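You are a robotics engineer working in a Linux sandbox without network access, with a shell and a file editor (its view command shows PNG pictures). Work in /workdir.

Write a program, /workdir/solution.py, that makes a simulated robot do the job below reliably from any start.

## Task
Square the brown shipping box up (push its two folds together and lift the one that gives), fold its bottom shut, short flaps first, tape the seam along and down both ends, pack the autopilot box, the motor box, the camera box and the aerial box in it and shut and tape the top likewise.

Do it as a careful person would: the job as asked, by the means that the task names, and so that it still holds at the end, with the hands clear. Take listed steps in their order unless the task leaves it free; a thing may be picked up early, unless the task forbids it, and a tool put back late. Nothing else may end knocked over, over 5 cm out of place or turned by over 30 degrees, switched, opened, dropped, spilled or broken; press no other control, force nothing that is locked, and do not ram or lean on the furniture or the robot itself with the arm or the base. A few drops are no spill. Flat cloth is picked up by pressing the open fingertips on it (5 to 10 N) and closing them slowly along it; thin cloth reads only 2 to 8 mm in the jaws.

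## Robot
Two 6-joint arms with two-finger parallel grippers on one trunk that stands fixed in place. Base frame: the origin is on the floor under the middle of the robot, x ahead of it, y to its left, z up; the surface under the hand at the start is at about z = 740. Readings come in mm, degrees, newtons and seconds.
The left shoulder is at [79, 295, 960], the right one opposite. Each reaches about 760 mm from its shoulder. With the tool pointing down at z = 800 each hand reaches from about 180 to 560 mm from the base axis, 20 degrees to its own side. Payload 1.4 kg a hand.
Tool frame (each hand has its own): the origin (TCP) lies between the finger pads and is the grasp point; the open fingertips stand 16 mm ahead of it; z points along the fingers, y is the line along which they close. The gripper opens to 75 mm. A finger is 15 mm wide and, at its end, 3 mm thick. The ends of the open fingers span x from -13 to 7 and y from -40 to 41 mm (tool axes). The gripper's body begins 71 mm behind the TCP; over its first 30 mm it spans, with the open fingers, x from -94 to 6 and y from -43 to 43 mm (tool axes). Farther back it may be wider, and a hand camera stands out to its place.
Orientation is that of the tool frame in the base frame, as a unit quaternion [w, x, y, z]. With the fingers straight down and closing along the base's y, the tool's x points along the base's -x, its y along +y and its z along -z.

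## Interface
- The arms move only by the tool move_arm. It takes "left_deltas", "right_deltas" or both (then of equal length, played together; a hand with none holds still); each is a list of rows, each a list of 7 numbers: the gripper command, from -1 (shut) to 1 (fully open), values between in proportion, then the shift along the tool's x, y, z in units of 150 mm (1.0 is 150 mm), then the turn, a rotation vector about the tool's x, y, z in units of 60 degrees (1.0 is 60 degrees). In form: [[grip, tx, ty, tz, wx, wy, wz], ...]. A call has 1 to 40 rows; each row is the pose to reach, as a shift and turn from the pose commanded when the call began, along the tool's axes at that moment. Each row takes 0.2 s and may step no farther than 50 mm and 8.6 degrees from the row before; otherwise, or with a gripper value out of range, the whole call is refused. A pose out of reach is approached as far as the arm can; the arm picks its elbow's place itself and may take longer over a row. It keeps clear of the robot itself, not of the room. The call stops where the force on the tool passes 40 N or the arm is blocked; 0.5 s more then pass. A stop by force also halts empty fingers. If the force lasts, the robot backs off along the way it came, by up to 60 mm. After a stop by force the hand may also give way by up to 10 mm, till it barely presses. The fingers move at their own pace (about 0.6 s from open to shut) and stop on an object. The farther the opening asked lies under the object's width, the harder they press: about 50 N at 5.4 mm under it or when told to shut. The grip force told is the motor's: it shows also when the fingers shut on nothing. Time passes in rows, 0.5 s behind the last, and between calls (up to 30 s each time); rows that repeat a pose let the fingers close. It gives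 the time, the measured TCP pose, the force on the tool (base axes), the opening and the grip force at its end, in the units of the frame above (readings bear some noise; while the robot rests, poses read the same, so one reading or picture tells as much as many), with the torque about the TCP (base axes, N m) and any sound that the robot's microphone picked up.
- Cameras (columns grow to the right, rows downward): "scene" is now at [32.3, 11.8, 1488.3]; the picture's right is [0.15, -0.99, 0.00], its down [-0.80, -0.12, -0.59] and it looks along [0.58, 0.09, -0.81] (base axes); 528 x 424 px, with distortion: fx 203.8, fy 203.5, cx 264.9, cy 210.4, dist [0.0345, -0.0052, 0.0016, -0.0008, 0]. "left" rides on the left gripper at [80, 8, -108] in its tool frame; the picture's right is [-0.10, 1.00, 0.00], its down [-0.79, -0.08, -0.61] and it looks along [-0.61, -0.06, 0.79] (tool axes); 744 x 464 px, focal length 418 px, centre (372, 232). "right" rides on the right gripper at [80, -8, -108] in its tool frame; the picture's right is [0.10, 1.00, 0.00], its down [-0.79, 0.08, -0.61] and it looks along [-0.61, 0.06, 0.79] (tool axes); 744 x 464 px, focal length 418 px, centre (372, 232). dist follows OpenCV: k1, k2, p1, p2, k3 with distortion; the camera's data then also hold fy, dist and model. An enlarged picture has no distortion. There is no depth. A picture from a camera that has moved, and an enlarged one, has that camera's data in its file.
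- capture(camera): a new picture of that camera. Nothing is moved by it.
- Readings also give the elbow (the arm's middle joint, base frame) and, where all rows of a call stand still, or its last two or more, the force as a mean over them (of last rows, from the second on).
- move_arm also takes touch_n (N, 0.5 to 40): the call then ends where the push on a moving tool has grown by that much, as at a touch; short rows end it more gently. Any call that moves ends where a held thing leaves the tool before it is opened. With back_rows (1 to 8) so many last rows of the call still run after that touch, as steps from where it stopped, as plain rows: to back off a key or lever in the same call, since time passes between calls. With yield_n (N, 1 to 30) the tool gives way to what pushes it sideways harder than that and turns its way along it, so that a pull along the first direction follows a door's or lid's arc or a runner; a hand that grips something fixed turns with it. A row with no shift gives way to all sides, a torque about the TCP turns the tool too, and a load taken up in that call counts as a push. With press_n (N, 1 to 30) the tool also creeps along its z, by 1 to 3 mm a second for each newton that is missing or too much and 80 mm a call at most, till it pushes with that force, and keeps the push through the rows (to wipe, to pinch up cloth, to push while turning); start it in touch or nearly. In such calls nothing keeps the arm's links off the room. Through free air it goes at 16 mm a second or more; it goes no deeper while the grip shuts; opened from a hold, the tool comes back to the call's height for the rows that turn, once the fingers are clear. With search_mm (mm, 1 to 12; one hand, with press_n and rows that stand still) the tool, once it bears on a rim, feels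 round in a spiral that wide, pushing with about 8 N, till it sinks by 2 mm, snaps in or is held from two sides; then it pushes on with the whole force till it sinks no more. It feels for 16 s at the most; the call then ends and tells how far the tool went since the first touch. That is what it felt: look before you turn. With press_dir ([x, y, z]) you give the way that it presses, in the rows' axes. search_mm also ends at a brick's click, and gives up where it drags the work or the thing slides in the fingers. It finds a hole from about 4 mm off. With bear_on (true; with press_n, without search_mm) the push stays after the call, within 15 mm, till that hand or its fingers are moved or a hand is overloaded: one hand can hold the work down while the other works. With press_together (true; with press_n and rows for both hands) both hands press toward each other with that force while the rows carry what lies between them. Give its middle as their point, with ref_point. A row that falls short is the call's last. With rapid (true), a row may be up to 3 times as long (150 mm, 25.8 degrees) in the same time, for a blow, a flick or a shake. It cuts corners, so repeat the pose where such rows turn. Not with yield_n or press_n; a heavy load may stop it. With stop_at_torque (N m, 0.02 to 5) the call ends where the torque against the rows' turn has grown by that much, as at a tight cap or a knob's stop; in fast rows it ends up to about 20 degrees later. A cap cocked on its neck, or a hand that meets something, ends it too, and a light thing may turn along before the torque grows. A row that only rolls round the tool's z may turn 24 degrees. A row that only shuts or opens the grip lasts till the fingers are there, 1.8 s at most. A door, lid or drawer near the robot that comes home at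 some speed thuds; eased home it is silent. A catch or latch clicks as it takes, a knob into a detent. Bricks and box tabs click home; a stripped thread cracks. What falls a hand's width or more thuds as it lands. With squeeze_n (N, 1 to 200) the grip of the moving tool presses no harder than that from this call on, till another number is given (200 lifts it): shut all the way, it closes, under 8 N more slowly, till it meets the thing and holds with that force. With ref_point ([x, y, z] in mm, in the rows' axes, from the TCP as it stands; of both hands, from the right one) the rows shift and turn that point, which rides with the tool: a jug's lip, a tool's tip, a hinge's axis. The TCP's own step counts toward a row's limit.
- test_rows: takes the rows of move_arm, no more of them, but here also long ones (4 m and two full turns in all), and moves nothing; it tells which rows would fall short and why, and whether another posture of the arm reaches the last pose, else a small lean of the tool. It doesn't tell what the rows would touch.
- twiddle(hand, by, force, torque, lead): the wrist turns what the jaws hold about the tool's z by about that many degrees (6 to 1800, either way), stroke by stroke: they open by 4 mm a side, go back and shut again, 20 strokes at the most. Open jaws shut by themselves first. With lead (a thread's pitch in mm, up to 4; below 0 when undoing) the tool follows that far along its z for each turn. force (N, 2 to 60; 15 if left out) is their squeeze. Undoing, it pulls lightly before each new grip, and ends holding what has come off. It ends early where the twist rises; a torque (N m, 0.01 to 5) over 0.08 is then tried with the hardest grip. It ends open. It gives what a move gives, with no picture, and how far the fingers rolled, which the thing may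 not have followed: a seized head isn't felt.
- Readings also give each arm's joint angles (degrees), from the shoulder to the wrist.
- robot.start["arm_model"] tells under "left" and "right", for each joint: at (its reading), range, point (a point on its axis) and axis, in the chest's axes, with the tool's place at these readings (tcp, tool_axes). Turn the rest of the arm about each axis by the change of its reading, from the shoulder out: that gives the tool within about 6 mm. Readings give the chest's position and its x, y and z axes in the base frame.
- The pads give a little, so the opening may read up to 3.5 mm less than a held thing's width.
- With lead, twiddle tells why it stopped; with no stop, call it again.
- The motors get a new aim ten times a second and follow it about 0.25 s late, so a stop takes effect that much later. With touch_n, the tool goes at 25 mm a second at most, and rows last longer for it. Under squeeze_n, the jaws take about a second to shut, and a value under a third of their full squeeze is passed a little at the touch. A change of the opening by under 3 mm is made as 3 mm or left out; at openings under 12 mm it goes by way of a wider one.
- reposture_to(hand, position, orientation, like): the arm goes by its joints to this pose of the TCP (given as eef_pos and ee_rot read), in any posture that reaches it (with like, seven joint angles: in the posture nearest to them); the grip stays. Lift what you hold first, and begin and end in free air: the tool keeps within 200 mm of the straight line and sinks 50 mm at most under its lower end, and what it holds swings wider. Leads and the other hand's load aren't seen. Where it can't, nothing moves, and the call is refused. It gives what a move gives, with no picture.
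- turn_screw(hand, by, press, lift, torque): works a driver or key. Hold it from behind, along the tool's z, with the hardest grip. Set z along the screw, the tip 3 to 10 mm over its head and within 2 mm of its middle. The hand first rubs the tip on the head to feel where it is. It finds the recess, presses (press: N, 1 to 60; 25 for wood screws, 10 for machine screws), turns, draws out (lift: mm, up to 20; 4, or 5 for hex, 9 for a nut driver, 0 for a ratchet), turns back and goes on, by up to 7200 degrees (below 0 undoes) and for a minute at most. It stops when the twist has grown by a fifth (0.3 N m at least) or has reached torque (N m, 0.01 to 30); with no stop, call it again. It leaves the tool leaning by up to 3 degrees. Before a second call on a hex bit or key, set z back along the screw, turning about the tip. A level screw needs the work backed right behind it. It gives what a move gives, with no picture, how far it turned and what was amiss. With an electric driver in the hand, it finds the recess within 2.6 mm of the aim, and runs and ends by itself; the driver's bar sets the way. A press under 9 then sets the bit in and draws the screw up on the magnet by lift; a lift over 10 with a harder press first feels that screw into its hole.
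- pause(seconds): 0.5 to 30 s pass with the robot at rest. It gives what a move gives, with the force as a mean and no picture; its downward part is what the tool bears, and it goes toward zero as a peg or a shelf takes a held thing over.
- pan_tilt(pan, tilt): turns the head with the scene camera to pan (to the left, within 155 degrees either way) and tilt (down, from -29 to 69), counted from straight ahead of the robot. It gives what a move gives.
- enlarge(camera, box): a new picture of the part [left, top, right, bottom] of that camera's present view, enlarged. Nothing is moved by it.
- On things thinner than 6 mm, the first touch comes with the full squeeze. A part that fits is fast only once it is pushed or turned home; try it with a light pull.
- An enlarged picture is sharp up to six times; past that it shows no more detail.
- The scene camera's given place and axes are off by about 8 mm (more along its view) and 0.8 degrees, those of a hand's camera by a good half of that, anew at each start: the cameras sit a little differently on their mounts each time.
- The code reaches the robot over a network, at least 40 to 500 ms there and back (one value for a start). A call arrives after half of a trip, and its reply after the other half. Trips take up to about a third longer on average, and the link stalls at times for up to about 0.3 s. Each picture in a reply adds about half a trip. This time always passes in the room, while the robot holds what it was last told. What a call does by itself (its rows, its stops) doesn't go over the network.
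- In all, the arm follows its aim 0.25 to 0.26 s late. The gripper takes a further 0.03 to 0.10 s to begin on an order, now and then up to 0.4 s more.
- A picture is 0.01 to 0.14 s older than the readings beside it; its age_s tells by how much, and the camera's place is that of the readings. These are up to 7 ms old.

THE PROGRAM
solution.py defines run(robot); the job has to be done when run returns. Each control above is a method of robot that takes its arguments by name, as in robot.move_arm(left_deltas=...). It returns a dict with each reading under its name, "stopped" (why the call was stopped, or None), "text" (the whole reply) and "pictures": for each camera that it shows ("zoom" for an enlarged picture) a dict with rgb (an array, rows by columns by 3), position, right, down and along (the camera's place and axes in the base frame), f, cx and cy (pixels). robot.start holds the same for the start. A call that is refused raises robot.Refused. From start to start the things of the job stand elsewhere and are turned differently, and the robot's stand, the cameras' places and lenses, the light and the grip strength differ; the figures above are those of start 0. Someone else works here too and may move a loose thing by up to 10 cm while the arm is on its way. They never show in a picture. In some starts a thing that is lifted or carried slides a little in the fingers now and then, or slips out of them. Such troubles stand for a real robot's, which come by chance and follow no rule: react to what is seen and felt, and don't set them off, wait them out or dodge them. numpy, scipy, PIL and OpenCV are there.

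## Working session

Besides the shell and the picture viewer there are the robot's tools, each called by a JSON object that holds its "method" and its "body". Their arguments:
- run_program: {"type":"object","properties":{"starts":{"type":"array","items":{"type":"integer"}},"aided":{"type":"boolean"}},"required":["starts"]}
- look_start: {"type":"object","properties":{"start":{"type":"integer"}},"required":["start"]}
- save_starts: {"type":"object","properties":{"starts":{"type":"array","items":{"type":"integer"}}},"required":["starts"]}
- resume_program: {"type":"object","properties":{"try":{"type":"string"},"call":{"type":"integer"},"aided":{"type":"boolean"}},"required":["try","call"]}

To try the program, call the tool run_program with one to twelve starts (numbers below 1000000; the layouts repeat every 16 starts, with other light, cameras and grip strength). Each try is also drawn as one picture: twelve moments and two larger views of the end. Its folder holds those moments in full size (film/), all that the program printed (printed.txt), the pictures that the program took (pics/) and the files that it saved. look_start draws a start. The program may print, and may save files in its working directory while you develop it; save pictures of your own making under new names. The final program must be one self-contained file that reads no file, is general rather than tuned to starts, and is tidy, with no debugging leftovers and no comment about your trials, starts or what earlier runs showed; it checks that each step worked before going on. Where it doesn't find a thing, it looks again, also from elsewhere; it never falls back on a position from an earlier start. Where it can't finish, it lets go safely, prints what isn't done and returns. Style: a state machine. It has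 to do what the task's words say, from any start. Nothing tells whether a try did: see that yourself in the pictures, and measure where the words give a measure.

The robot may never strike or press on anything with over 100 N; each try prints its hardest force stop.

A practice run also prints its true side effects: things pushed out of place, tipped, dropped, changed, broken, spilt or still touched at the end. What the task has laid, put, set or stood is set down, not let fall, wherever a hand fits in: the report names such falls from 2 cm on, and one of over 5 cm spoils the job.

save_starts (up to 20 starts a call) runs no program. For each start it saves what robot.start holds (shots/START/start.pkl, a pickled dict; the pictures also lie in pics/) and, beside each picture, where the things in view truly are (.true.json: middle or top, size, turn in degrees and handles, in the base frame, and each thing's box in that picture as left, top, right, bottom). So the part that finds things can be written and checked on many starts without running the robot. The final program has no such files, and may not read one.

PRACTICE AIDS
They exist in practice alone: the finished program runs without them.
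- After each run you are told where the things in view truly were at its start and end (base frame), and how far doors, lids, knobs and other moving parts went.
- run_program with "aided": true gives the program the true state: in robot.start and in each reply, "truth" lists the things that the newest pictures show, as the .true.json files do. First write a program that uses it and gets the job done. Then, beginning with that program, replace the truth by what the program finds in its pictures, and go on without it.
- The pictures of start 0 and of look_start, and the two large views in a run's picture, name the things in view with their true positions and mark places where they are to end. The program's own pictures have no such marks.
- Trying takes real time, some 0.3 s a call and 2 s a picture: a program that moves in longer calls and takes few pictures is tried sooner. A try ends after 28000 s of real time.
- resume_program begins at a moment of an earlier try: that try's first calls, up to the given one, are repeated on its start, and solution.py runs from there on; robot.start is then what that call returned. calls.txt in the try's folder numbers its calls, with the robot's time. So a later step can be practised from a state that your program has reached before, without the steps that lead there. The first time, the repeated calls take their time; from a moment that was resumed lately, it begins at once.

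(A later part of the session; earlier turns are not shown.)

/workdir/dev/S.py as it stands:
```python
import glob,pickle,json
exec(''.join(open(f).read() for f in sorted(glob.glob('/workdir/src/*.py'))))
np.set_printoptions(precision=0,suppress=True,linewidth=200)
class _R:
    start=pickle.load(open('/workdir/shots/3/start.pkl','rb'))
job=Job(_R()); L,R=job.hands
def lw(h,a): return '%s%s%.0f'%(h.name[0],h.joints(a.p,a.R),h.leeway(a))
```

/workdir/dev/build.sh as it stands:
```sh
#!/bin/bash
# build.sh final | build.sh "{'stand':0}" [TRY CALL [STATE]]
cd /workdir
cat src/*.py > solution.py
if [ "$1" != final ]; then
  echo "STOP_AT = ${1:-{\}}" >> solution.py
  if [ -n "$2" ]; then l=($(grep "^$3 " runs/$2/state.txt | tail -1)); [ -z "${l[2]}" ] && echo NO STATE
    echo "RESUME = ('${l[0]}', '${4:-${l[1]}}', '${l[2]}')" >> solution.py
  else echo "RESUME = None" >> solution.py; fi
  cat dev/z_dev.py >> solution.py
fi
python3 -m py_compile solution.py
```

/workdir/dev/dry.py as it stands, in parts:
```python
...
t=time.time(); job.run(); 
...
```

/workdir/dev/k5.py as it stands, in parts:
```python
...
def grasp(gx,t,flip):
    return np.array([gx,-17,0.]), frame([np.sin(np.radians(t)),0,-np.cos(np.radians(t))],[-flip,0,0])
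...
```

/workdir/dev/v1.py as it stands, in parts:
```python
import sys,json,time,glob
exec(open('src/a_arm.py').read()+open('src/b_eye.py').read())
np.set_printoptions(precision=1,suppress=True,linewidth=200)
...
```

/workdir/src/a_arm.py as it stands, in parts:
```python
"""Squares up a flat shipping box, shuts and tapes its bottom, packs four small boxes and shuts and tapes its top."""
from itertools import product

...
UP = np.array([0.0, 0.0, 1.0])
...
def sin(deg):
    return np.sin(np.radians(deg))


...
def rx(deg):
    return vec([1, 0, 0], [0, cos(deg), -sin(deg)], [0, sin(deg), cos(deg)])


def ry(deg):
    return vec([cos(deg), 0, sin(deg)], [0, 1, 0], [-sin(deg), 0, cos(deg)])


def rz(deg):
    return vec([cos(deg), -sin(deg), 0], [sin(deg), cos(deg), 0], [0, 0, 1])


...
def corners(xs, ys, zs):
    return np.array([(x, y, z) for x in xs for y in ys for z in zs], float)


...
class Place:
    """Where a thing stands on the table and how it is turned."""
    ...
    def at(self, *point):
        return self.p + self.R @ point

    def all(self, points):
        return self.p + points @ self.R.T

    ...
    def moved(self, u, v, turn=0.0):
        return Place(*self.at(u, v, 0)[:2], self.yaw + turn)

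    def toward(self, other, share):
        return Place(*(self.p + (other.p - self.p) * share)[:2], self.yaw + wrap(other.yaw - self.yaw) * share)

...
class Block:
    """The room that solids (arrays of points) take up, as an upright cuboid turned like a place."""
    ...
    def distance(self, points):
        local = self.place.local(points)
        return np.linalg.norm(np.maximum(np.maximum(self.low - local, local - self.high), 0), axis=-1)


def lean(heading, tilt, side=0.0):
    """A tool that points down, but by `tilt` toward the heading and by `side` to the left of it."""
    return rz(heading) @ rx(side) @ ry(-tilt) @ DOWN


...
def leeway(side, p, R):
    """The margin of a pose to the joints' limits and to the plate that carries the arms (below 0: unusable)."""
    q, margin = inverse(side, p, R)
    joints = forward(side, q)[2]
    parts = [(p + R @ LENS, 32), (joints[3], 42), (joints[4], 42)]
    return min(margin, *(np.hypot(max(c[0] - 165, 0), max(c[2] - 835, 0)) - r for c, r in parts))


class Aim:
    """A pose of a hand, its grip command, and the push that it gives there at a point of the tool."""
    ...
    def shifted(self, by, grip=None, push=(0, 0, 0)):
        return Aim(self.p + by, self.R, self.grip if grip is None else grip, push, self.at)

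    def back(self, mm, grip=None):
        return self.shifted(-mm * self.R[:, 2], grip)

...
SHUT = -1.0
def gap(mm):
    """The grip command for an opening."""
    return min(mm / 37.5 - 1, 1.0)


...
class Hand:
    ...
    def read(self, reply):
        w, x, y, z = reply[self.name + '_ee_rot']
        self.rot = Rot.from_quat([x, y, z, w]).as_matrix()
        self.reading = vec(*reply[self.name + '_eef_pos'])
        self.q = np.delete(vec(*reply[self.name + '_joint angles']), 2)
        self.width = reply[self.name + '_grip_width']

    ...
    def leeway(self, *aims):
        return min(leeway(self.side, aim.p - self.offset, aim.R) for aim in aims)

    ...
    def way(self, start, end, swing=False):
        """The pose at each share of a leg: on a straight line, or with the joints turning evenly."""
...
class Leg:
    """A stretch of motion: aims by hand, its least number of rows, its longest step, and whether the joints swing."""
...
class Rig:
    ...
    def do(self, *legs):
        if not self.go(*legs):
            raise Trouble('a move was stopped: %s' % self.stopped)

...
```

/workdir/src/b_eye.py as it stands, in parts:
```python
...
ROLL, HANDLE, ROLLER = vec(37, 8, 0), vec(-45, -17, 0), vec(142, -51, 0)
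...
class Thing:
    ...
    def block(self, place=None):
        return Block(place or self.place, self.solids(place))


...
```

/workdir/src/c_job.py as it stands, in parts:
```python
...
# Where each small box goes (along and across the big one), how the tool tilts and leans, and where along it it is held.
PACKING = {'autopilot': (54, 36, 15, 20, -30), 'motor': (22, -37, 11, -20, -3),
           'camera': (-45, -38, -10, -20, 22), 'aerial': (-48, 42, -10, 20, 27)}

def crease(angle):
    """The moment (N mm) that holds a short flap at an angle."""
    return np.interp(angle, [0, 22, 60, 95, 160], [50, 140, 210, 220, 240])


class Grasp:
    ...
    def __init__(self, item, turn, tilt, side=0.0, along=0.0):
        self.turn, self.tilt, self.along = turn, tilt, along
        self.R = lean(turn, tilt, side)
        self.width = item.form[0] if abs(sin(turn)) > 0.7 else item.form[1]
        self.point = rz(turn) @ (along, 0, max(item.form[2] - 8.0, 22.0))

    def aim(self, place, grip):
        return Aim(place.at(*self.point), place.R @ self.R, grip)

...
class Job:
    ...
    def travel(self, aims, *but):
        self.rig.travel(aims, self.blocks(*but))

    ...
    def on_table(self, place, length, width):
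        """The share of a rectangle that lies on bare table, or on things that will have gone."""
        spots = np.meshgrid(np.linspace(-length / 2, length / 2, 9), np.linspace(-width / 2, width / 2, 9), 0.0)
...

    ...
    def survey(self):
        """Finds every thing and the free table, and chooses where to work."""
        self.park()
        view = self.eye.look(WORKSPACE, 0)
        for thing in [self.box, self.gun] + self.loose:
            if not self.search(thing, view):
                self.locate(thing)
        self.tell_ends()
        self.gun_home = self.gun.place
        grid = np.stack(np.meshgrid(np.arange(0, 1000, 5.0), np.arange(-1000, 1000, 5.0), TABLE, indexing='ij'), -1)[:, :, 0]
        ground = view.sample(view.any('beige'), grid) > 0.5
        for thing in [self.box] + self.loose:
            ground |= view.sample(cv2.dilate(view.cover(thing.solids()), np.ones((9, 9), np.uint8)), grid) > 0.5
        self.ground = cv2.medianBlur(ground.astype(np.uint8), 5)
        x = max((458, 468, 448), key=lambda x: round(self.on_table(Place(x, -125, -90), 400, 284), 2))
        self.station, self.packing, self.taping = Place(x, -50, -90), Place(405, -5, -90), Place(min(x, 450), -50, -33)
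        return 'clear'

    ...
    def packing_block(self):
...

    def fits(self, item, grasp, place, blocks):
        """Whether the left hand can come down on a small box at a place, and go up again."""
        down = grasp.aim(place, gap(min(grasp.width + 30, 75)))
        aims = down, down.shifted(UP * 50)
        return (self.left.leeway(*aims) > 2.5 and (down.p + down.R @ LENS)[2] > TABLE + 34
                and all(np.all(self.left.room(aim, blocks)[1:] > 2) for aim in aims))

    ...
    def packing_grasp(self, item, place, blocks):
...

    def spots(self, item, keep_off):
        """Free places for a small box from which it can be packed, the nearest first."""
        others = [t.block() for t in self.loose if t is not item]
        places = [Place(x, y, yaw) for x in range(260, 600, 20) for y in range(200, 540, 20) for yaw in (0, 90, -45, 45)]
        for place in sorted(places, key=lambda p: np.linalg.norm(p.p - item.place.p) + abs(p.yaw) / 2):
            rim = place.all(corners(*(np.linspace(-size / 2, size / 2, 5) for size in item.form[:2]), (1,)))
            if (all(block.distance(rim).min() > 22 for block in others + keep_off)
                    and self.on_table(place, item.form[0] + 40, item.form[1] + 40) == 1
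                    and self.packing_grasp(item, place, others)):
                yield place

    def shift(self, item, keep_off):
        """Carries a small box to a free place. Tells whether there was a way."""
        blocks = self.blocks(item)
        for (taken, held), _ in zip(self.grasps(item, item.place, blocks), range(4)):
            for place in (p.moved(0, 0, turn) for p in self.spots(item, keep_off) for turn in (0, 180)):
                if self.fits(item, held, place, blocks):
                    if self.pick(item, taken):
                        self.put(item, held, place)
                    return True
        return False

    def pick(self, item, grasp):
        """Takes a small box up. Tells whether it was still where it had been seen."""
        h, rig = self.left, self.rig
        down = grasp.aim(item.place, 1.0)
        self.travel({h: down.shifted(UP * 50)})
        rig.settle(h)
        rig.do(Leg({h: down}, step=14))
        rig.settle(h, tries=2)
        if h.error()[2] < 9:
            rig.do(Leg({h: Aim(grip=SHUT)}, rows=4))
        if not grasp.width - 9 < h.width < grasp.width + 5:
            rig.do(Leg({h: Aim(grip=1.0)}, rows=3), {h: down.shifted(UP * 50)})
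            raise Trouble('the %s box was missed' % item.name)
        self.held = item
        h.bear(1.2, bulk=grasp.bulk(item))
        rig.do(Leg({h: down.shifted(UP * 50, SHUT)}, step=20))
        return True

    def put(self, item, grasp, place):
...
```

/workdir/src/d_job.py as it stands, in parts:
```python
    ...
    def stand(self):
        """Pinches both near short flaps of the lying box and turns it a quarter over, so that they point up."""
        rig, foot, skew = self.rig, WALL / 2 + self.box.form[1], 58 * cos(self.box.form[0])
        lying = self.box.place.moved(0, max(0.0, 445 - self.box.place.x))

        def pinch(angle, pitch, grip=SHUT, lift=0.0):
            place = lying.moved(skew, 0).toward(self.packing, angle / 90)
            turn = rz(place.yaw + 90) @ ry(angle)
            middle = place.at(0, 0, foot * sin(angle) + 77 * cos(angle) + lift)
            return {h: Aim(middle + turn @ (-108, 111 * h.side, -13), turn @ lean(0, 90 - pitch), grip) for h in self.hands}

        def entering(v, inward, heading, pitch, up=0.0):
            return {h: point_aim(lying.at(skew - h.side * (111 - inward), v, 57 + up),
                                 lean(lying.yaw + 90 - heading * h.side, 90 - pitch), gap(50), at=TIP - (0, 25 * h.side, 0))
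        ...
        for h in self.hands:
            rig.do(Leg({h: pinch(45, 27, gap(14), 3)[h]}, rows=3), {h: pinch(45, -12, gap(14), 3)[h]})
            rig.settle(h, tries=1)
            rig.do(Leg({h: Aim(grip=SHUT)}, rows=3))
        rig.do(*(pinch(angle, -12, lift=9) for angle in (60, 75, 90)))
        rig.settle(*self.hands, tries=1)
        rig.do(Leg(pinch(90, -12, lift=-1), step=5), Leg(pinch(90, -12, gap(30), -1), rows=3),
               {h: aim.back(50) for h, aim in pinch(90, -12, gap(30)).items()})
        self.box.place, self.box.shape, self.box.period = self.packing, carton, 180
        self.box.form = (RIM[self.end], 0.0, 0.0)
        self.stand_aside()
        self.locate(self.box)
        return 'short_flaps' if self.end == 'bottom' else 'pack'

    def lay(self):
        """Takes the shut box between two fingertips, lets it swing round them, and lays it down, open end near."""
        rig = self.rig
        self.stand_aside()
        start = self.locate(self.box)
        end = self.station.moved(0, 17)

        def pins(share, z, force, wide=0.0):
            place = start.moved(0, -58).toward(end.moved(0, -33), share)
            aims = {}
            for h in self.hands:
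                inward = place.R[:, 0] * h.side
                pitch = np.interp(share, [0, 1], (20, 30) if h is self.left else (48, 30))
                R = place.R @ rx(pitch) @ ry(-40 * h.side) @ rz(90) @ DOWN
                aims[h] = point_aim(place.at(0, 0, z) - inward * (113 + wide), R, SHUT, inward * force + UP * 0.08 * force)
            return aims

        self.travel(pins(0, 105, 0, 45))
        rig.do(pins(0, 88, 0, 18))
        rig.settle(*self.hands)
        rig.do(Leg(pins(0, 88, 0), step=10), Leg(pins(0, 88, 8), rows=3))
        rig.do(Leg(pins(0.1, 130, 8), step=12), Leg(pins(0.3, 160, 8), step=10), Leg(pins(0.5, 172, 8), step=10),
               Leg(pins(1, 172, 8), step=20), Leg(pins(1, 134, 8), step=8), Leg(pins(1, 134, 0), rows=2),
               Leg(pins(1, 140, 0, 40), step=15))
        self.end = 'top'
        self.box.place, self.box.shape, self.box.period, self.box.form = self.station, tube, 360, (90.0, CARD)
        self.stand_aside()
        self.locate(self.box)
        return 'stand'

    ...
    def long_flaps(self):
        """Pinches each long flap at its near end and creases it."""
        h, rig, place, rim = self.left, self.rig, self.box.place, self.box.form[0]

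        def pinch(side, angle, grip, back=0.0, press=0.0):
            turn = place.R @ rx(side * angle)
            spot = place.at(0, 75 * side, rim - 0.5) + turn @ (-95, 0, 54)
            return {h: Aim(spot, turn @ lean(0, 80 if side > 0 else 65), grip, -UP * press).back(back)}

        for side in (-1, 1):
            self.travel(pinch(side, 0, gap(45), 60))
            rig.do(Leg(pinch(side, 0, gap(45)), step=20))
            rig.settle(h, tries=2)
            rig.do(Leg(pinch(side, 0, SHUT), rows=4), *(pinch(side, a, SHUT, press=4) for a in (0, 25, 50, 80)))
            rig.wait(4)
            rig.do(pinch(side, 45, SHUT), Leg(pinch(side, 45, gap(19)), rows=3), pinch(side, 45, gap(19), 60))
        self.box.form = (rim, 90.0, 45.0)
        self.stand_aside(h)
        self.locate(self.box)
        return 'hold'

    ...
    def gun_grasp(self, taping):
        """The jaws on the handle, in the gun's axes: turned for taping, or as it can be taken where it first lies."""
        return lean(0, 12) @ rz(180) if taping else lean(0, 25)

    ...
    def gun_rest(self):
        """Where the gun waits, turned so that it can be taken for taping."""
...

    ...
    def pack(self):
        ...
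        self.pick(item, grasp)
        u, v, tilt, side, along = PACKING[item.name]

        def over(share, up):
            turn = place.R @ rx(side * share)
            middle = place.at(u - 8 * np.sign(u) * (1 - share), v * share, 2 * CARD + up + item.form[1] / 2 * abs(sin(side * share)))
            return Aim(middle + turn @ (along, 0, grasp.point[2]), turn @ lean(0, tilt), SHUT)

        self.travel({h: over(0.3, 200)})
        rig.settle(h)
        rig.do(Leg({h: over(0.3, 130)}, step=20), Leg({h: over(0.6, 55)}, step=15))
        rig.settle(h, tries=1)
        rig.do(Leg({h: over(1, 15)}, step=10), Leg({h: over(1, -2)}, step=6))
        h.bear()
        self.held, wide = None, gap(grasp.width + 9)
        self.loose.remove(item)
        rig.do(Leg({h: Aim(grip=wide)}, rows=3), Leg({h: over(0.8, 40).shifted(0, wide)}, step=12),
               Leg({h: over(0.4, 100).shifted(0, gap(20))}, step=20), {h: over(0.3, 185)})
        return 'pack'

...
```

```bash
cd /workdir; python3 - <<'E'
s=open('src/d_job.py').read()
s=s.replace('''        def pins(share, z, force, wide=0.0):
            place = start.moved(0, -58).toward(end.moved(0, -33), share)''','''        def pins(share, z, force, wide=0.0, near=0.0):
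            place = start.moved(0, -58 - near).toward(end.moved(0, -33), share)''')
s=s.replace("(20, 30) if h is self.left else (48, 30))","(25, 35) if h is self.left else (62, 38))").replace("ry(-40 * h.side)","ry(-33 * h.side)")
s=s.replace('''        self.travel(pins(0, 105, 0, 45))
        rig.do(pins(0, 88, 0, 18))''','''        self.travel(pins(0, 100, 0, 24, 45))
        rig.do(pins(0, 90, 0, 18))''')
open('src/d_job.py','w').write(s)
E
dev/build.sh "{}"; for n in 0 1 3 13; do python3 dev/dry.py $n 2>&1 | tail -1 | cut -c1-430; done; python3 dev/dry.py 9 >/dev/null; grep -v "^    \." /tmp/dry9/log.txt | head -30
```

```text
0 cpu 3 t 441 calls 178 clear clear drag drag square cs overbend cs stand sh ready_gun swivel swivel lo hold tape lay stand pack pack pack pack pack !! Trouble the left hand finds no way to [397 -18 981] [('pack', 1360), ('travel', 732), ('travel', 363), ('route', 273)]
1 cpu 4 t 502 calls 197 clear clear clear clear clear drag drag drag square cs overbend cs stand sh ready_gun swivel swivel lo hold tape lay stand pack pack pack pack !! Trouble the left hand finds no way to [397 -18 981] [('pack', 1360), ('travel', 732), ('travel', 363), ('route', 273)]
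3 cpu 4 t 462 calls 186 clear clear clear clear drag drag square cs overbend cs stand sh ready_gun swivel swivel lo hold tape lay stand pack pack pack pack !! Trouble the left hand finds no way to [397 -18 981] [('pack', 1360), ('travel', 732), ('travel', 363), ('route', 273)]
13 cpu 4 t 467 calls 186 clear clear clear drag drag square cs overbend cs stand sh ready_gun swivel swivel lo hold tape lay stand pack pack pack pack pack !! Trouble the left hand finds no way to [397 -18 981] [('pack', 1360), ('travel', 732), ('travel', 363), ('route', 273)]
== calibrate #0 t0
 .calibrate:797 #1 t3 L[370 80 965] e[0 0 0] F[0 0 0] w0 R[370 -160 965] e[0 0 0] F[-1 0 0] w0 !rip snap 
 .calibrate:797 #2 t5 L[500 90 870] e[0 0 0] F[0 0 0] w0 R[500 -170 870] e[0 0 0] F[-1 0 0] w0 !rip snap 
 .calibrate:797 #3 t6 L[400 35 860] e[0 0 0] F[0 0 0] w0 R[400 -115 860] e[0 0 0] F[-1 0 0] w0 !rip snap 
 .calibrate:797 #4 t8 L[380 230 850] e[0 0 0] F[0 0 0] w0 R[380 -310 850] e[0 0 0] F[-1 0 0] w0 !rip snap 
== survey #4 t8
 .park:738 #5 t12 L[167 500 976] e[0 0 0] F[0 0 0] w0 R[80 -526 976] e[0 0 0] F[-1 0 0] w0 !rip snap 
== clear #5 t12
 .park:738 #6 t12 L[167 500 976] e[0 0 0] F[0 0 0] w0 !rip snap 
 see #6 autopilot ok [] (618 56 27) 
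 see #6 motor ok [] (471 -26 -90) 
 see #6 camera ok [] (331 7 -120) 
 see #6 aerial ok [] (367 169 8) 
 .pick:894 #7 t16 L[367 169 796] e[0 0 0] F[0 0 0] w75 !rip snap 
 .pick:896 #8 t17 L[367 169 746] e[0 0 0] F[0 0 0] w75 !rip snap 
 .pick:899 #9 t19 L[367 169 746] e[0 0 0] F[0 0 0] w36 !rip snap 
 .pick:905 #10 t20 L[367 169 796] e[0 0 0] F[0 0 0] w36 !rip snap 
 .put:911 #11 t21 L[360 200 796] e[0 0 0] F[0 0 0] w36 !rip snap 
 .put:912 #12 t23 L[360 200 744] e[0 0 0] F[0 0 0] w36 !rip snap 
 .put:915 #13 t25 L[360 200 796] e[0 0 0] F[0 0 0] w60 !rip snap 
== clear #13 t25
 .park:738 #14 t28 L[167 500 976] e[0 0 0] F[0 0 0] w0 !rip snap 
 see #14 autopilot ok [] (618 56 27) 
 see #14 motor ok [] (471 -26 -90) 
 see #14 camera ok [] (331 7 -120) 
 see #14 aerial ok [] (360 200 0) 
 .pick:894 #15 t34 L[626 57 798] e[0 0 0] F[0 0 0] w75 !rip snap 
 .pick:896 #16 t35 L[626 57 748] e[0 0 0] F[0 0 0] w75 !rip snap 
 .pick:899 #17 t37 L[626 57 748] e[0 0 0] F[0 0 0] w54 !rip snap 
 .pick:905 #18 t38 L[626 57 798] e[0 0 0] F[0 0 0] w54 !rip snap 
```

```bash
cd /workdir; cat > /tmp/t.py <<'E'
exec(open('/workdir/dev/S.py').read())
for P in (Place(405,-5,-90),Place(395,10,-90)):
 for name,(u,v,tilt,side,along) in PACKING.items():
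  out=[]
  for share,up,tl in ((1,0,tilt),(.6,55,tilt),(.3,110,tilt),(.3,130,tilt),(.3,160,max(tilt,5)),(.3,195,max(tilt,10)),(.3,195,20)):
    turn=P.R@rx(side*share); mid=P.at(u-8*np.sign(u)*(1-share),v*share,7+up+25*abs(sin(side*share)))
    out.append('%3.0f'%L.leeway(Aim(mid+turn@(along,0,25),turn@lean(0,tl))))
  print(name,*out)
E
python3 /tmp/t.py
```

```text
autopilot  66  50  33  29  22  13  20
motor  14  17  14   9  -1 -19   4
camera -13 -12 -16 -20  -3  -7   8
aerial  42  23   4  -3  14  11  23
autopilot  71  53  36  32  25  17  23
motor  20  21  18  13   6  -6   9
camera   0   1  -4 -11   3  -1  11
aerial  46  28  10   5  17  14  25
```

```bash
cd /workdir; python3 - <<'E'
s=open('src/c_job.py').read()
a=s.index("PACKING = "); b=s.index("def crease")
s=s[:a]+'''PACKING = {'autopilot': (54, 36, 15, 20, -30), 'motor': (-16, -37, 2, -19, 8),
           'camera': (53, -38, 15, -19, -22), 'aerial': (-48, 42, -10, 20, 27)}


'''+s[b:]
s=s.replace('''        self.point = rz(turn) @ (along, 0, max(item.form[2] - 8.0, 22.0))
''','''        self.point = rz(turn) @ (along, 0, max(item.form[2] - 10.0, 22.0))
        self.wide = gap(self.width + 32)
''').replace("self.turn, self.tilt, self.along = turn, tilt, along\n        self.R","self.R")
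s=s.replace("grasp.aim(place, gap(min(grasp.width + 30, 75)))","grasp.aim(place, grasp.wide)").replace("down = grasp.aim(item.place, 1.0)","down = grasp.aim(item.place, grasp.wide)").replace("rig.do(Leg({h: Aim(grip=1.0)}, rows=3), {h: down.shifted(UP * 50)})","rig.do(Leg({h: Aim(grip=1.0)}, rows=3), {h: down.shifted(UP * 50, 1.0)})")
a=s.index("    def spots(self"); b=s.index("    def pick(self")
s=s[:a]+'''    def spots(self, item, keep_off):
        """Free places for a small box, with room for the fingers; first those from which it can be packed at once."""
        def outline(thing, place, finger_room):
            sizes = thing.form[0] + finger_room / 2, thing.form[1] + finger_room * 2
            return place.all(corners(*(np.linspace(-size / 2, size / 2, 6) for size in sizes), (1,)))

        others, second = [t for t in self.loose if t is not item], []
        blocks, margins = [t.block() for t in others], [Block(t.place, [outline(t, t.place, 33)]) for t in others]
        places = [Place(x, y, yaw) for x in range(280, 640, 10) for y in range(200, 420, 15) for yaw in (-90, 0)]
        for place in sorted(places, key=lambda p: p.x + abs(p.y - 265) / 2 + (p.yaw + 90) / 6):
            bare, wide = outline(item, place, 0), outline(item, place, 33)
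            if (all(block.distance(bare).min() > 20 for block in keep_off) and all(m.distance(bare).min() > 0 for m in margins)
                    and all(block.distance(wide).min() > 0 for block in blocks)
                    and self.on_table(place, item.form[0] + 36, item.form[1] + 36) == 1):
                if self.packing_grasp(item, place, blocks):
                    yield place
                else:
                    second.append(place)
        yield from (place for place in second[::5] if next(self.grasps(item, place, blocks + [self.packing_block()]), None))

    def shift(self, item, keep_off):
        """Carries a small box to a free place. Tells whether there was a way."""
        blocks = self.blocks(item)
        grasps = list(islice(self.grasps(item, item.place, blocks), 6))
        for place in (spot.moved(0, 0, turn) for spot in self.spots(item, keep_off) for turn in (0, 180) if grasps):
            for taken, held in grasps:
                if self.fits(item, held, place, blocks):
                    self.pick(item, taken)
                    self.put(item, held, place)
                    return True
        return False

'''+s[b:]
s=s.replace('''        """Takes a small box up. Tells whether it was still where it had been seen."""
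''','').replace('''step=20))
        return True
''','''step=20))
''')
s=s.replace("self.station, self.packing, self.taping = Place(x, -50, -90), Place(405, -5, -90), Place(min(x, 450), -50, -33)",
"""self.station, self.taping = Place(x, -50, -90), Place(min(x - 8, 450), -50, -33)
        self.packing = max(Place(390, 15, -90), Place(398, 22, -90), key=lambda place: self.on_table(place, 227, 157))""")
open('src/c_job.py','w').write(s)
s=open('src/a_arm.py').read().replace("import product","import islice, product"); open('src/a_arm.py','w').write(s)
s=open('src/d_job.py').read()
s=s.replace('''        lying = self.box.place.moved(0, max(0.0, 445 - self.box.place.x))
''','''        lying = self.box.place.moved(0, max(0.0, 445 - self.box.place.x))
        standing = self.packing if self.end == 'top' else Place(418, -25, -90)
''').replace("toward(self.packing, angle / 90)","toward(standing, angle / 90)").replace("= self.packing, carton, 180","= standing, carton, 180")
s=s.replace("turn @ lean(0, tilt), SHUT)","turn @ lean(0, max(tilt, (up - 140) / 3)), SHUT)")
s=s.replace("rig.do(Leg({h: over(0.3, 130)}, step=20), Leg({h: over(0.6, 55)}, step=15))","rig.do(Leg({h: over(0.3, 110)}, step=20), Leg({h: over(0.6, 55)}, step=15))").replace("over(0.3, 200)","over(0.3, 195)")
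s=s.replace("{h: over(0.3, 185)})","{h: over(0.3, 190).shifted(0, gap(20))})")
open('src/d_job.py','w').write(s)
E
dev/build.sh "{}"; for n in 0 1 2 3 4 5 6 7 8 9 10 11 12 13 14 15; do python3 dev/dry.py $n 2>&1 | tail -1 | sed 's/drag square cs overbend cs stand sh ready_gun swivel swivel lo hold tape lay stand/../; s/sh swivel swivel lo hold tape/../' | cut -c1-330; done
```

```text
0 cpu 4 t 559 calls 216 clear clear drag .. pack pack pack pack pack pack pack sh swivel swivel lo lo lo !! Trouble the left hand cannot reach [357 -18 858] [('long_flaps', 1201), ('do', 355), ('go2', 1492), ('go', 345)]
1 cpu 4 t 597 calls 227 clear clear clear clear clear drag drag .. pack pack pack pack pack sh swivel swivel lo lo lo !! Trouble the left hand cannot reach [357 -18 858] [('long_flaps', 1201), ('do', 355), ('go2', 1492), ('go', 345)]
2 cpu 4 t 587 calls 224 clear clear clear clear clear drag .. pack pack pack pack pack sh swivel swivel lo lo lo !! Trouble the left hand cannot reach [357 -18 858] [('long_flaps', 1201), ('do', 355), ('go2', 1492), ('go', 345)]
3 cpu 4 t 557 calls 216 clear clear clear clear drag .. pack pack pack pack pack sh swivel swivel lo lo lo !! Trouble the left hand cannot reach [357 -18 858] [('long_flaps', 1201), ('do', 355), ('go2', 1492), ('go', 345)]
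4 cpu 4 t 540 calls 208 clear clear clear drag .. pack pack pack pack pack sh swivel swivel lo lo lo !! Trouble the left hand cannot reach [357 -18 858] [('long_flaps', 1201), ('do', 355), ('go2', 1492), ('go', 345)]
5 cpu 4 t 562 calls 216 clear clear clear drag .. pack pack pack pack pack pack sh swivel swivel lo lo lo !! Trouble the left hand cannot reach [357 -18 858] [('long_flaps', 1201), ('do', 355), ('go2', 1492), ('go', 345)]
6 cpu 4 t 590 calls 224 clear clear clear clear clear drag .. pack pack pack pack pack sh swivel swivel lo lo lo !! Trouble the left hand cannot reach [357 -18 858] [('long_flaps', 1201), ('do', 355), ('go2', 1492), ('go', 345)]
7 cpu 4 t 559 calls 216 clear clear clear clear drag .. pack pack pack pack pack sh swivel swivel lo lo lo !! Trouble the left hand cannot reach [357 -18 858] [('long_flaps', 1201), ('do', 355), ('go2', 1492), ('go', 345)]
8 cpu 4 t 557 calls 216 clear clear drag .. pack pack pack pack pack pack pack sh swivel swivel lo lo lo !! Trouble the left hand cannot reach [357 -18 858] [('long_flaps', 1201), ('do', 355), ('go2', 1492), ('go', 345)]
9 cpu 2 t 256 calls 95 clear clear clear clear clear drag drag square cs overbend cs stand sh ready_gun ready_gun ready_gun !! Trouble the right hand cannot reach [529 -644 782] [('ready_gun', 1270), ('take_gun', 1251), ('do', 355), ('go2', 1492), ('go', 345)]
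10 cpu 4 t 567 calls 219 clear clear clear clear drag drag .. pack pack pack pack pack sh swivel swivel lo lo lo !! Trouble the left hand cannot reach [357 -18 858] [('long_flaps', 1201), ('do', 355), ('go2', 1492), ('go', 345)]
11 cpu 4 t 578 calls 224 clear clear clear clear clear drag .. pack pack pack pack pack sh swivel swivel lo lo lo !! Trouble the left hand cannot reach [357 -18 858] [('long_flaps', 1201), ('do', 355), ('go2', 1492), ('go', 345)]
12 cpu 4 t 514 calls 200 clear clear drag .. pack pack pack pack pack sh swivel swivel lo lo lo !! Trouble the left hand cannot reach [357 -18 858] [('long_flaps', 1201), ('do', 355), ('go2', 1492), ('go', 345)]
13 cpu 4 t 556 calls 216 clear clear clear drag .. pack pack pack pack pack pack sh swivel swivel lo lo lo !! Trouble the left hand cannot reach [357 -18 858] [('long_flaps', 1201), ('do', 355), ('go2', 1492), ('go', 345)]
14 cpu 4 t 584 calls 224 clear clear clear clear drag .. pack pack pack pack pack pack sh swivel swivel lo lo lo !! Trouble the left hand cannot reach [357 -18 858] [('long_flaps', 1201), ('do', 355), ('go2', 1492), ('go', 345)]
15 cpu 4 t 562 calls 216 clear clear clear drag .. pack pack pack pack pack pack sh swivel swivel lo lo lo !! Trouble the left hand cannot reach [357 -18 858] [('long_flaps', 1201), ('do', 355), ('go2', 1492), ('go', 345)]
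```

```bash
cd /workdir; cat > /tmp/t.py <<'E'
exec(open('/workdir/dev/S.py').read())
def pinch(place,rim,side,angle,tilt,back=0):
    turn=place.R@rx(side*angle); return Aim(place.at(0,75*side,rim-.5)+turn@(-95,0,54),turn@lean(0,tilt)).back(back)
for P in (Place(450,-50,-33),Place(440,-50,-33),Place(440,-50,-39),Place(440,-50,-27)):
  for rim in (177,104.5):
    for side,tilts in ((-1,(55,65,75)),(1,(65,80))):
      print(P.x,P.yaw,rim,side,*['%d:%s'%(t,np.array([L.leeway(pinch(P,rim,side,a,t,b)) for a,b in ((0,60),(0,0),(50,0),(80,0),(45,60))])) for t in tilts])
P=Place(450,-50,-33); print(lw(L,pinch(P,104.5,-1,80,65)))
for t in (25,30,35,40): print(t,[round(R.leeway(Aim(G.at(-45,-17,z),G.R@lean(0,t)))) for G in (Place(575,-629,-2),Place(420,-653,-20),job.gun_rest()) for z in (29,75)])
E
python3 /tmp/t.py
```

```text
450 -33 177 -1 55:[58. 60. 39. 14. 34.] 65:[44. 49. 31.  6. 23.] 75:[32. 40. 25. -1. 15.]
450 -33 177 1 65:[35. 40. 38. 16. 33.] 80:[16. 26. 25.  1. 15.]
450 -33 104.5 -1 55:[45. 47. 33. -3. 24.] 65:[ 30.  33.  23. -12.  15.] 75:[ -1.  29.   7. -20.  -2.]
450 -33 104.5 1 65:[23. 31. 34.  1. 25.] 80:[  8.  18.   3. -15.  -0.]
440 -33 177 -1 55:[57. 59. 37. 12. 32.] 65:[44. 48. 29.  4. 22.] 75:[31. 39. 24. -3. 14.]
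440 -33 177 1 65:[33. 38. 37. 15. 32.] 80:[15. 25. 24.  0. 14.]
440 -33 104.5 -1 55:[44. 41. 31. -5. 23.] 65:[ 29.  25.  22. -14.  14.] 75:[ -3.  19.   6. -22.  -7.]
440 -33 104.5 1 65:[21. 29. 33.  0. 25.] 80:[  6.  17.   2. -16.  -1.]
440 -39 177 -1 55:[52. 55. 39. 16. 35.] 65:[39. 44. 30.  7. 23.] 75:[27. 35. 24. -1. 14.]
440 -39 177 1 65:[35. 40. 33. 11. 27.] 80:[17. 27. 23. -2. 11.]
440 -39 104.5 -1 55:[39. 45. 33. -0. 26.] 65:[ 27.  31.  24. -11.  15.] 75:[ -1.  26.   6. -20.  -1.]
440 -39 104.5 1 65:[23. 32. 28. -5. 19.] 80:[  8.  18.  -1. -20.  -5.]
440 -27 177 -1 55:[55. 59. 36.  9. 31.] 65:[48. 54. 29.  3. 22.] 75:[38. 44. 25. -3. 15.]
440 -27 177 1 65:[33. 38. 36. 21. 32.] 80:[15. 24. 27.  4. 19.]
440 -27 104.5 -1 55:[50. 38. 30. -8. 21.] 65:[ 29.  21.  22. -16.  14.] 75:[ -3.  15.   7. -22.  -9.]
440 -27 104.5 1 65:[21. 29. 36.  7. 30.] 80:[  6.  17.   6. -12.   6.]
l[  32.   50.  145. -100.   64.   79.]-12
25 [2, -13, 64, 59, 36, 36]
30 [22, 17, 59, 65, 34, 34]
35 [33, 30, 55, 58, 32, 32]
40 [42, 40, 52, 53, 30, 30]
```

```bash
cd /workdir; python3 - <<'E'
s=open('src/d_job.py').read()
s=s.replace("turn @ (-95, 0, 54)","turn @ (-97, 0, 54)").replace("lean(0, 80 if side > 0 else 65)","lean(0, 70 if side > 0 else 60)")
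s=s.replace('''            self.travel(pinch(side, 0, gap(45), 60))''','''            most = max([60] + [a for a in range(62, 81, 2) if h.leeway(pinch(side, a, SHUT)[h]) > 2])
            self.travel(pinch(side, 0, gap(45), 60))''').replace("for a in (0, 25, 50, 80)))","for a in (0, 25, 50, most)))")
s=s.replace("pinch(side, 45, SHUT), Leg(pinch(side, 45, gap(19)), rows=3), pinch(side, 45, gap(19), 60))","pinch(side, 42, SHUT), Leg(pinch(side, 42, gap(19)), rows=3), pinch(side, 42, gap(19), 60))")
s=s.replace('''        return lean(0, 12) @ rz(180) if taping else lean(0, 25)''','''        if taping:
            return lean(0, 12) @ rz(180)
        home = self.gun_home
        reaches = [tilt for tilt in (25, 31) if self.right.leeway(Aim(home.at(*HANDLE + UP * 75), lean(home.yaw, tilt))) > 8]
        return lean(0, min(reaches + [37]))''')
open('src/d_job.py','w').write(s)
E
dev/build.sh "{}"; for n in 0 1 6 9 13; do python3 dev/dry.py $n 2>&1 | tail -1 | sed 's/drag square cs overbend cs stand sh ready_gun swivel swivel lo hold tape lay stand/../; s/sh swivel swivel lo hold tape/../' | cut -c1-330; done
```

```text
0 cpu 5 t 697 calls 274 clear clear drag .. pack pack pack pack pack pack pack .. stow_gun stow_gun finish
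1 cpu 5 t 737 calls 285 clear clear clear clear clear drag drag .. pack pack pack pack pack .. stow_gun stow_gun finish
6 cpu 5 t 728 calls 282 clear clear clear clear clear drag .. pack pack pack pack pack .. stow_gun stow_gun finish
9 cpu 5 t 724 calls 282 clear clear clear clear clear drag .. pack pack pack pack pack .. stow_gun stow_gun finish
13 cpu 5 t 694 calls 274 clear clear clear drag .. pack pack pack pack pack pack .. stow_gun stow_gun finish
```

```bash
cd /workdir
dev/build.sh "{'stand':0}"
```

```text
(no output)
```

{"method": "run_program", "body": {"starts": [3,9,13], "aided": true}}

```text
start 3: the program ran to its end; ended at 75 s after 61 calls; force stops 0; side effects: none; picture: runs/053_start3/film.png
truly, at the start (base frame, mm): brown shipping box middle [433.0, -64.0, 742.0], turned -90.0 degrees; autopilot box middle [334.0, 151.0, 755.0], turned 113.0 degrees; brown shipping box inside top [389.0, -64.0, 818.0], turned -90.0 degrees; motor box middle [576.0, 230.0, 760.0], turned 79.0 degrees; camera box middle [478.0, 144.0, 757.0], turned 5.0 degrees; aerial box middle [615.0, 132.0, 755.0], turned -86.0 degrees; brown shipping box front bottom flap middle [344.0, -64.0, 742.0], turned to 0.0 degrees (shut 90.0, open 0.0); brown shipping box left bottom flap middle [348.0, -29.0, 748.0], turned to 0.0 degrees (shut 90.0, open 0.0); brown shipping box back bottom flap middle [344.0, -214.0, 751.0], turned to 0.0 degrees (shut 90.0, open 0.0); brown shipping box left wall middle [433.0, -29.0, 748.0], turned to 2.0 degrees (shut 90.0, open 0.0); brown shipping box back wall middle [433.0, -214.0, 751.0], turned to 178.0 degrees (shut 90.0, open 0.0); brown shipping box left top flap middle [518.0, -29.0, 748.0],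 turned to 0.0 degrees (shut 90.0, open 0.0); brown shipping box front top flap middle [522.0, -64.0, 742.0], turned to 0.0 degrees (shut 90.0, open 0.0); brown shipping box back top flap middle [522.0, -214.0, 751.0], turned to 0.0 degrees (shut 90.0, open 0.0)
truly, at the end (base frame, mm): brown shipping box middle [433.0, -64.0, 742.0], turned -90.0 degrees; autopilot box middle [338.0, 155.0, 755.0], turned 112.0 degrees; brown shipping box inside top [389.0, -64.0, 818.0], turned -90.0 degrees; motor box middle [576.0, 230.0, 760.0], turned 79.0 degrees; camera box middle [478.0, 144.0, 757.0], turned 5.0 degrees; aerial box middle [615.0, 132.0, 755.0], turned -86.0 degrees; brown shipping box left bottom flap middle [348.0, -29.0, 748.0], turned to 0.0 degrees (shut 90.0, open 0.0); brown shipping box front bottom flap middle [344.0, -64.0, 742.0], turned to 0.0 degrees (shut 90.0, open 0.0); brown shipping box left wall middle [433.0, -29.0, 748.0], turned to 2.0 degrees (shut 90.0, open 0.0); brown shipping box left top flap middle [518.0, -29.0, 748.0], turned to 0.0 degrees (shut 90.0, open 0.0); brown shipping box front top flap middle [522.0, -64.0, 742.0], turned to 0.0 degrees (shut 90.0, open 0.0); brown shipping box back bottom flap middle [344.0, -214.0, 751.0], turned to 0.0 degrees (shut 90.0, open 0.0); brown shipping box back wall middle [433.0, -214.0, 751.0], turned to 178.0 degrees (shut 90.0, open 0.0)
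truly, parts that move: brown shipping box front bottom flap turns from 90 (shut) to 0 (open) degrees: 0 at the start, 0 to 0 on the way, 0 at the end; brown shipping box left bottom flap turns from 90 (shut) to 0 (open) degrees: 0 at the start, 0 to 0 on the way, 0 at the end; brown shipping box back bottom flap turns from 90 (shut) to 0 (open) degrees: 0 at the start, 0 to 0 on the way, 0 at the end; brown shipping box left wall turns from 90 (shut) to 0 (open) degrees: 2 at the start, 2 to 2 on the way, 2 at the end; brown shipping box back wall turns from 90 (shut) to 0 (open) degrees: 178 at the start, 178 to 178 on the way, 178 at the end; brown shipping box left top flap turns from 90 (shut) to 0 (open) degrees: 0 at the start, 0 to 0 on the way, 0 at the end; brown shipping box front top flap turns from 90 (shut) to 0 (open) degrees: 0 at the start, 0 to 0 on the way, 0 at the end; brown shipping box back top flap turns from 90 (shut) to 0 (open) degrees: 0 at the start, 0 to 0 on the way, 0 at the end
clear: the autopilot box was missed
clear: the autopilot box was missed
clear: the autopilot box was missed

start 9: the program ran to its end; ended at 99 s after 83 calls; force stops 0; side effects: spares aerial broken; picture: runs/053_start9/film.png
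truly, at the start (base frame, mm): brown shipping box middle [439.0, -217.0, 742.0], turned -60.0 degrees; autopilot box middle [618.0, 56.0, 755.0], turned 27.0 degrees; brown shipping box inside top [400.0, -239.0, 818.0], turned -60.0 degrees; motor box middle [471.0, -26.0, 760.0], turned -90.0 degrees; camera box middle [331.0, 7.0, 757.0], turned -120.0 degrees; aerial box middle [367.0, 169.0, 755.0], turned 8.0 degrees; brown shipping box front bottom flap middle [362.0, -261.0, 742.0], turned to 0.0 degrees (shut 90.0, open 0.0); brown shipping box left bottom flap middle [348.0, -229.0, 748.0], turned to 0.0 degrees (shut 90.0, open 0.0); brown shipping box back bottom flap middle [437.0, -391.0, 751.0], turned to 0.0 degrees (shut 90.0, open 0.0); brown shipping box left wall middle [422.0, -187.0, 748.0], turned to 2.0 degrees (shut 90.0, open 0.0); brown shipping box back wall middle [514.0, -347.0, 751.0], turned to 178.0 degrees (shut 90.0, open 0.0); brown shipping box left top flap middle [495.0, -144.0, 748.0], turned to 0.0 degrees (shut 90.0, open 0.0); brown shipping box front top flap middle [516.0, -173.0, 742.0], turned to 0.0 degrees (shut 90.0, open 0.0); brown shipping box back top flap middle [591.0, -303.0, 751.0], turned to 0.0 degrees (shut 90.0, open 0.0); leaflet middle [759.0, -245.0, 873.0], turned -84.0 degrees; red tape gun middle [575.0, -629.0, 769.0], turned -2.0 degrees
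truly, at the end (base frame, mm): autopilot box middle [631.0, 53.0, 755.0], turned 31.0 degrees; brown shipping box inside top [400.0, -239.0, 818.0], turned -60.0 degrees; motor box middle [471.0, -26.0, 760.0], turned -90.0 degrees; camera box middle [331.0, 7.0, 757.0], turned -120.0 degrees; aerial box middle [298.0, 230.0, 756.0], turned -72.0 degrees; brown shipping box left top flap middle [495.0, -144.0, 748.0], turned to 0.0 degrees (shut 90.0, open 0.0); brown shipping box front top flap middle [516.0, -173.0, 742.0], turned to 0.0 degrees (shut 90.0, open 0.0); brown shipping box left wall middle [422.0, -187.0, 748.0], turned to 2.0 degrees (shut 90.0, open 0.0); leaflet middle [759.0, -245.0, 873.0], turned -84.0 degrees; brown shipping box left bottom flap middle [348.0, -229.0, 748.0], turned to 0.0 degrees (shut 90.0, open 0.0); brown shipping box back top flap middle [591.0, -303.0, 751.0], turned to 0.0 degrees (shut 90.0, open 0.0); brown shipping box front bottom flap middle [362.0, -261.0, 742.0], turned to 0.0 degrees (shut 90.0, open 0.0); brown shipping box back wall middle [514.0, -347.0, 751.0], turned to 178.0 degrees (shut 90.0, open 0.0)
truly, parts that move: brown shipping box front bottom flap turns from 90 (shut) to 0 (open) degrees: 0 at the start, 0 to 0 on the way, 0 at the end; brown shipping box left bottom flap turns from 90 (shut) to 0 (open) degrees: 0 at the start, 0 to 0 on the way, 0 at the end; brown shipping box back bottom flap turns from 90 (shut) to 0 (open) degrees: 0 at the start, 0 to 0 on the way, 0 at the end; brown shipping box left wall turns from 90 (shut) to 0 (open) degrees: 2 at the start, 2 to 2 on the way, 2 at the end; brown shipping box back wall turns from 90 (shut) to 0 (open) degrees: 178 at the start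, 178 to 178 on the way, 178 at the end; brown shipping box left top flap turns from 90 (shut) to 0 (open) degrees: 0 at the start, 0 to 0 on the way, 0 at the end; brown shipping box front top flap turns from 90 (shut) to 0 (open) degrees: 0 at the start, 0 to 0 on the way, 0 at the end; brown shipping box back top flap turns from 90 (shut) to 0 (open) degrees: 0 at the start, 0 to 0 on the way, 0 at the end
clear: the autopilot box was missed
clear: the autopilot box was missed
clear: the autopilot box was missed

start 13: the program ran to its end; ended at 28 s after 38 calls; force stops 0; side effects: none; picture: runs/053_start13/film.png
truly, at the start (base frame, mm): brown shipping box middle [546.0, -91.0, 742.0], turned -114.0 degrees; autopilot box middle [555.0, 270.0, 755.0], turned -180.0 degrees; brown shipping box inside top [505.0, -73.0, 818.0], turned -114.0 degrees; motor box middle [742.0, 173.0, 760.0], turned -57.0 degrees; camera box middle [522.0, 129.0, 757.0], turned -35.0 degrees; aerial box middle [414.0, 181.0, 755.0], turned -175.0 degrees; brown shipping box back bottom flap middle [403.0, -191.0, 751.0], turned to 0.0 degrees (shut 90.0, open 0.0); brown shipping box front bottom flap middle [465.0, -55.0, 742.0], turned to 0.0 degrees (shut 90.0, open 0.0); brown shipping box left bottom flap middle [483.0, -24.0, 748.0], turned to 0.0 degrees (shut 90.0, open 0.0); brown shipping box back wall middle [484.0, -228.0, 751.0], turned to 178.0 degrees (shut 90.0, open 0.0); brown shipping box left wall middle [560.0, -59.0, 748.0], turned to 2.0 degrees (shut 90.0, open 0.0); brown shipping box back top flap middle [565.0, -264.0, 751.0], turned to 0.0 degrees (shut 90.0, open 0.0)
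truly, at the end (base frame, mm): brown shipping box middle [546.0, -91.0, 742.0], turned -114.0 degrees; autopilot box middle [555.0, 270.0, 755.0], turned -180.0 degrees; brown shipping box inside top [505.0, -73.0, 818.0], turned -114.0 degrees; motor box middle [742.0, 173.0, 760.0], turned -57.0 degrees; camera box middle [522.0, 129.0, 757.0], turned -35.0 degrees; aerial box middle [414.0, 181.0, 755.0], turned -175.0 degrees
truly, parts that move: brown shipping box back bottom flap turns from 90 (shut) to 0 (open) degrees: 0 at the start, 0 to 0 on the way, 0 at the end; brown shipping box front bottom flap turns from 90 (shut) to 0 (open) degrees: 0 at the start, 0 to 0 on the way, 0 at the end; brown shipping box left bottom flap turns from 90 (shut) to 0 (open) degrees: 0 at the start, 0 to 0 on the way, 0 at the end; brown shipping box back wall turns from 90 (shut) to 0 (open) degrees: 178 at the start, 178 to 178 on the way, 178 at the end; brown shipping box left wall turns from 90 (shut) to 0 (open) degrees: 2 at the start, 2 to 2 on the way, 2 at the end; brown shipping box back top flap turns from 90 (shut) to 0 (open) degrees: 0 at the start, 0 to 0 on the way, 0 at the end; brown shipping box front top flap turns from 90 (shut) to 0 (open) degrees: 0 at the start, 0 to 0 on the way, 0 at the end; brown shipping box left top flap turns from 90 (shut) to 0 (open) degrees: 0 at the start, 0 to 0 on the way, 0 at the end
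survey: the shipping box is not to be seen
survey: the shipping box is not to be seen
survey: the shipping box is not to be seen
```

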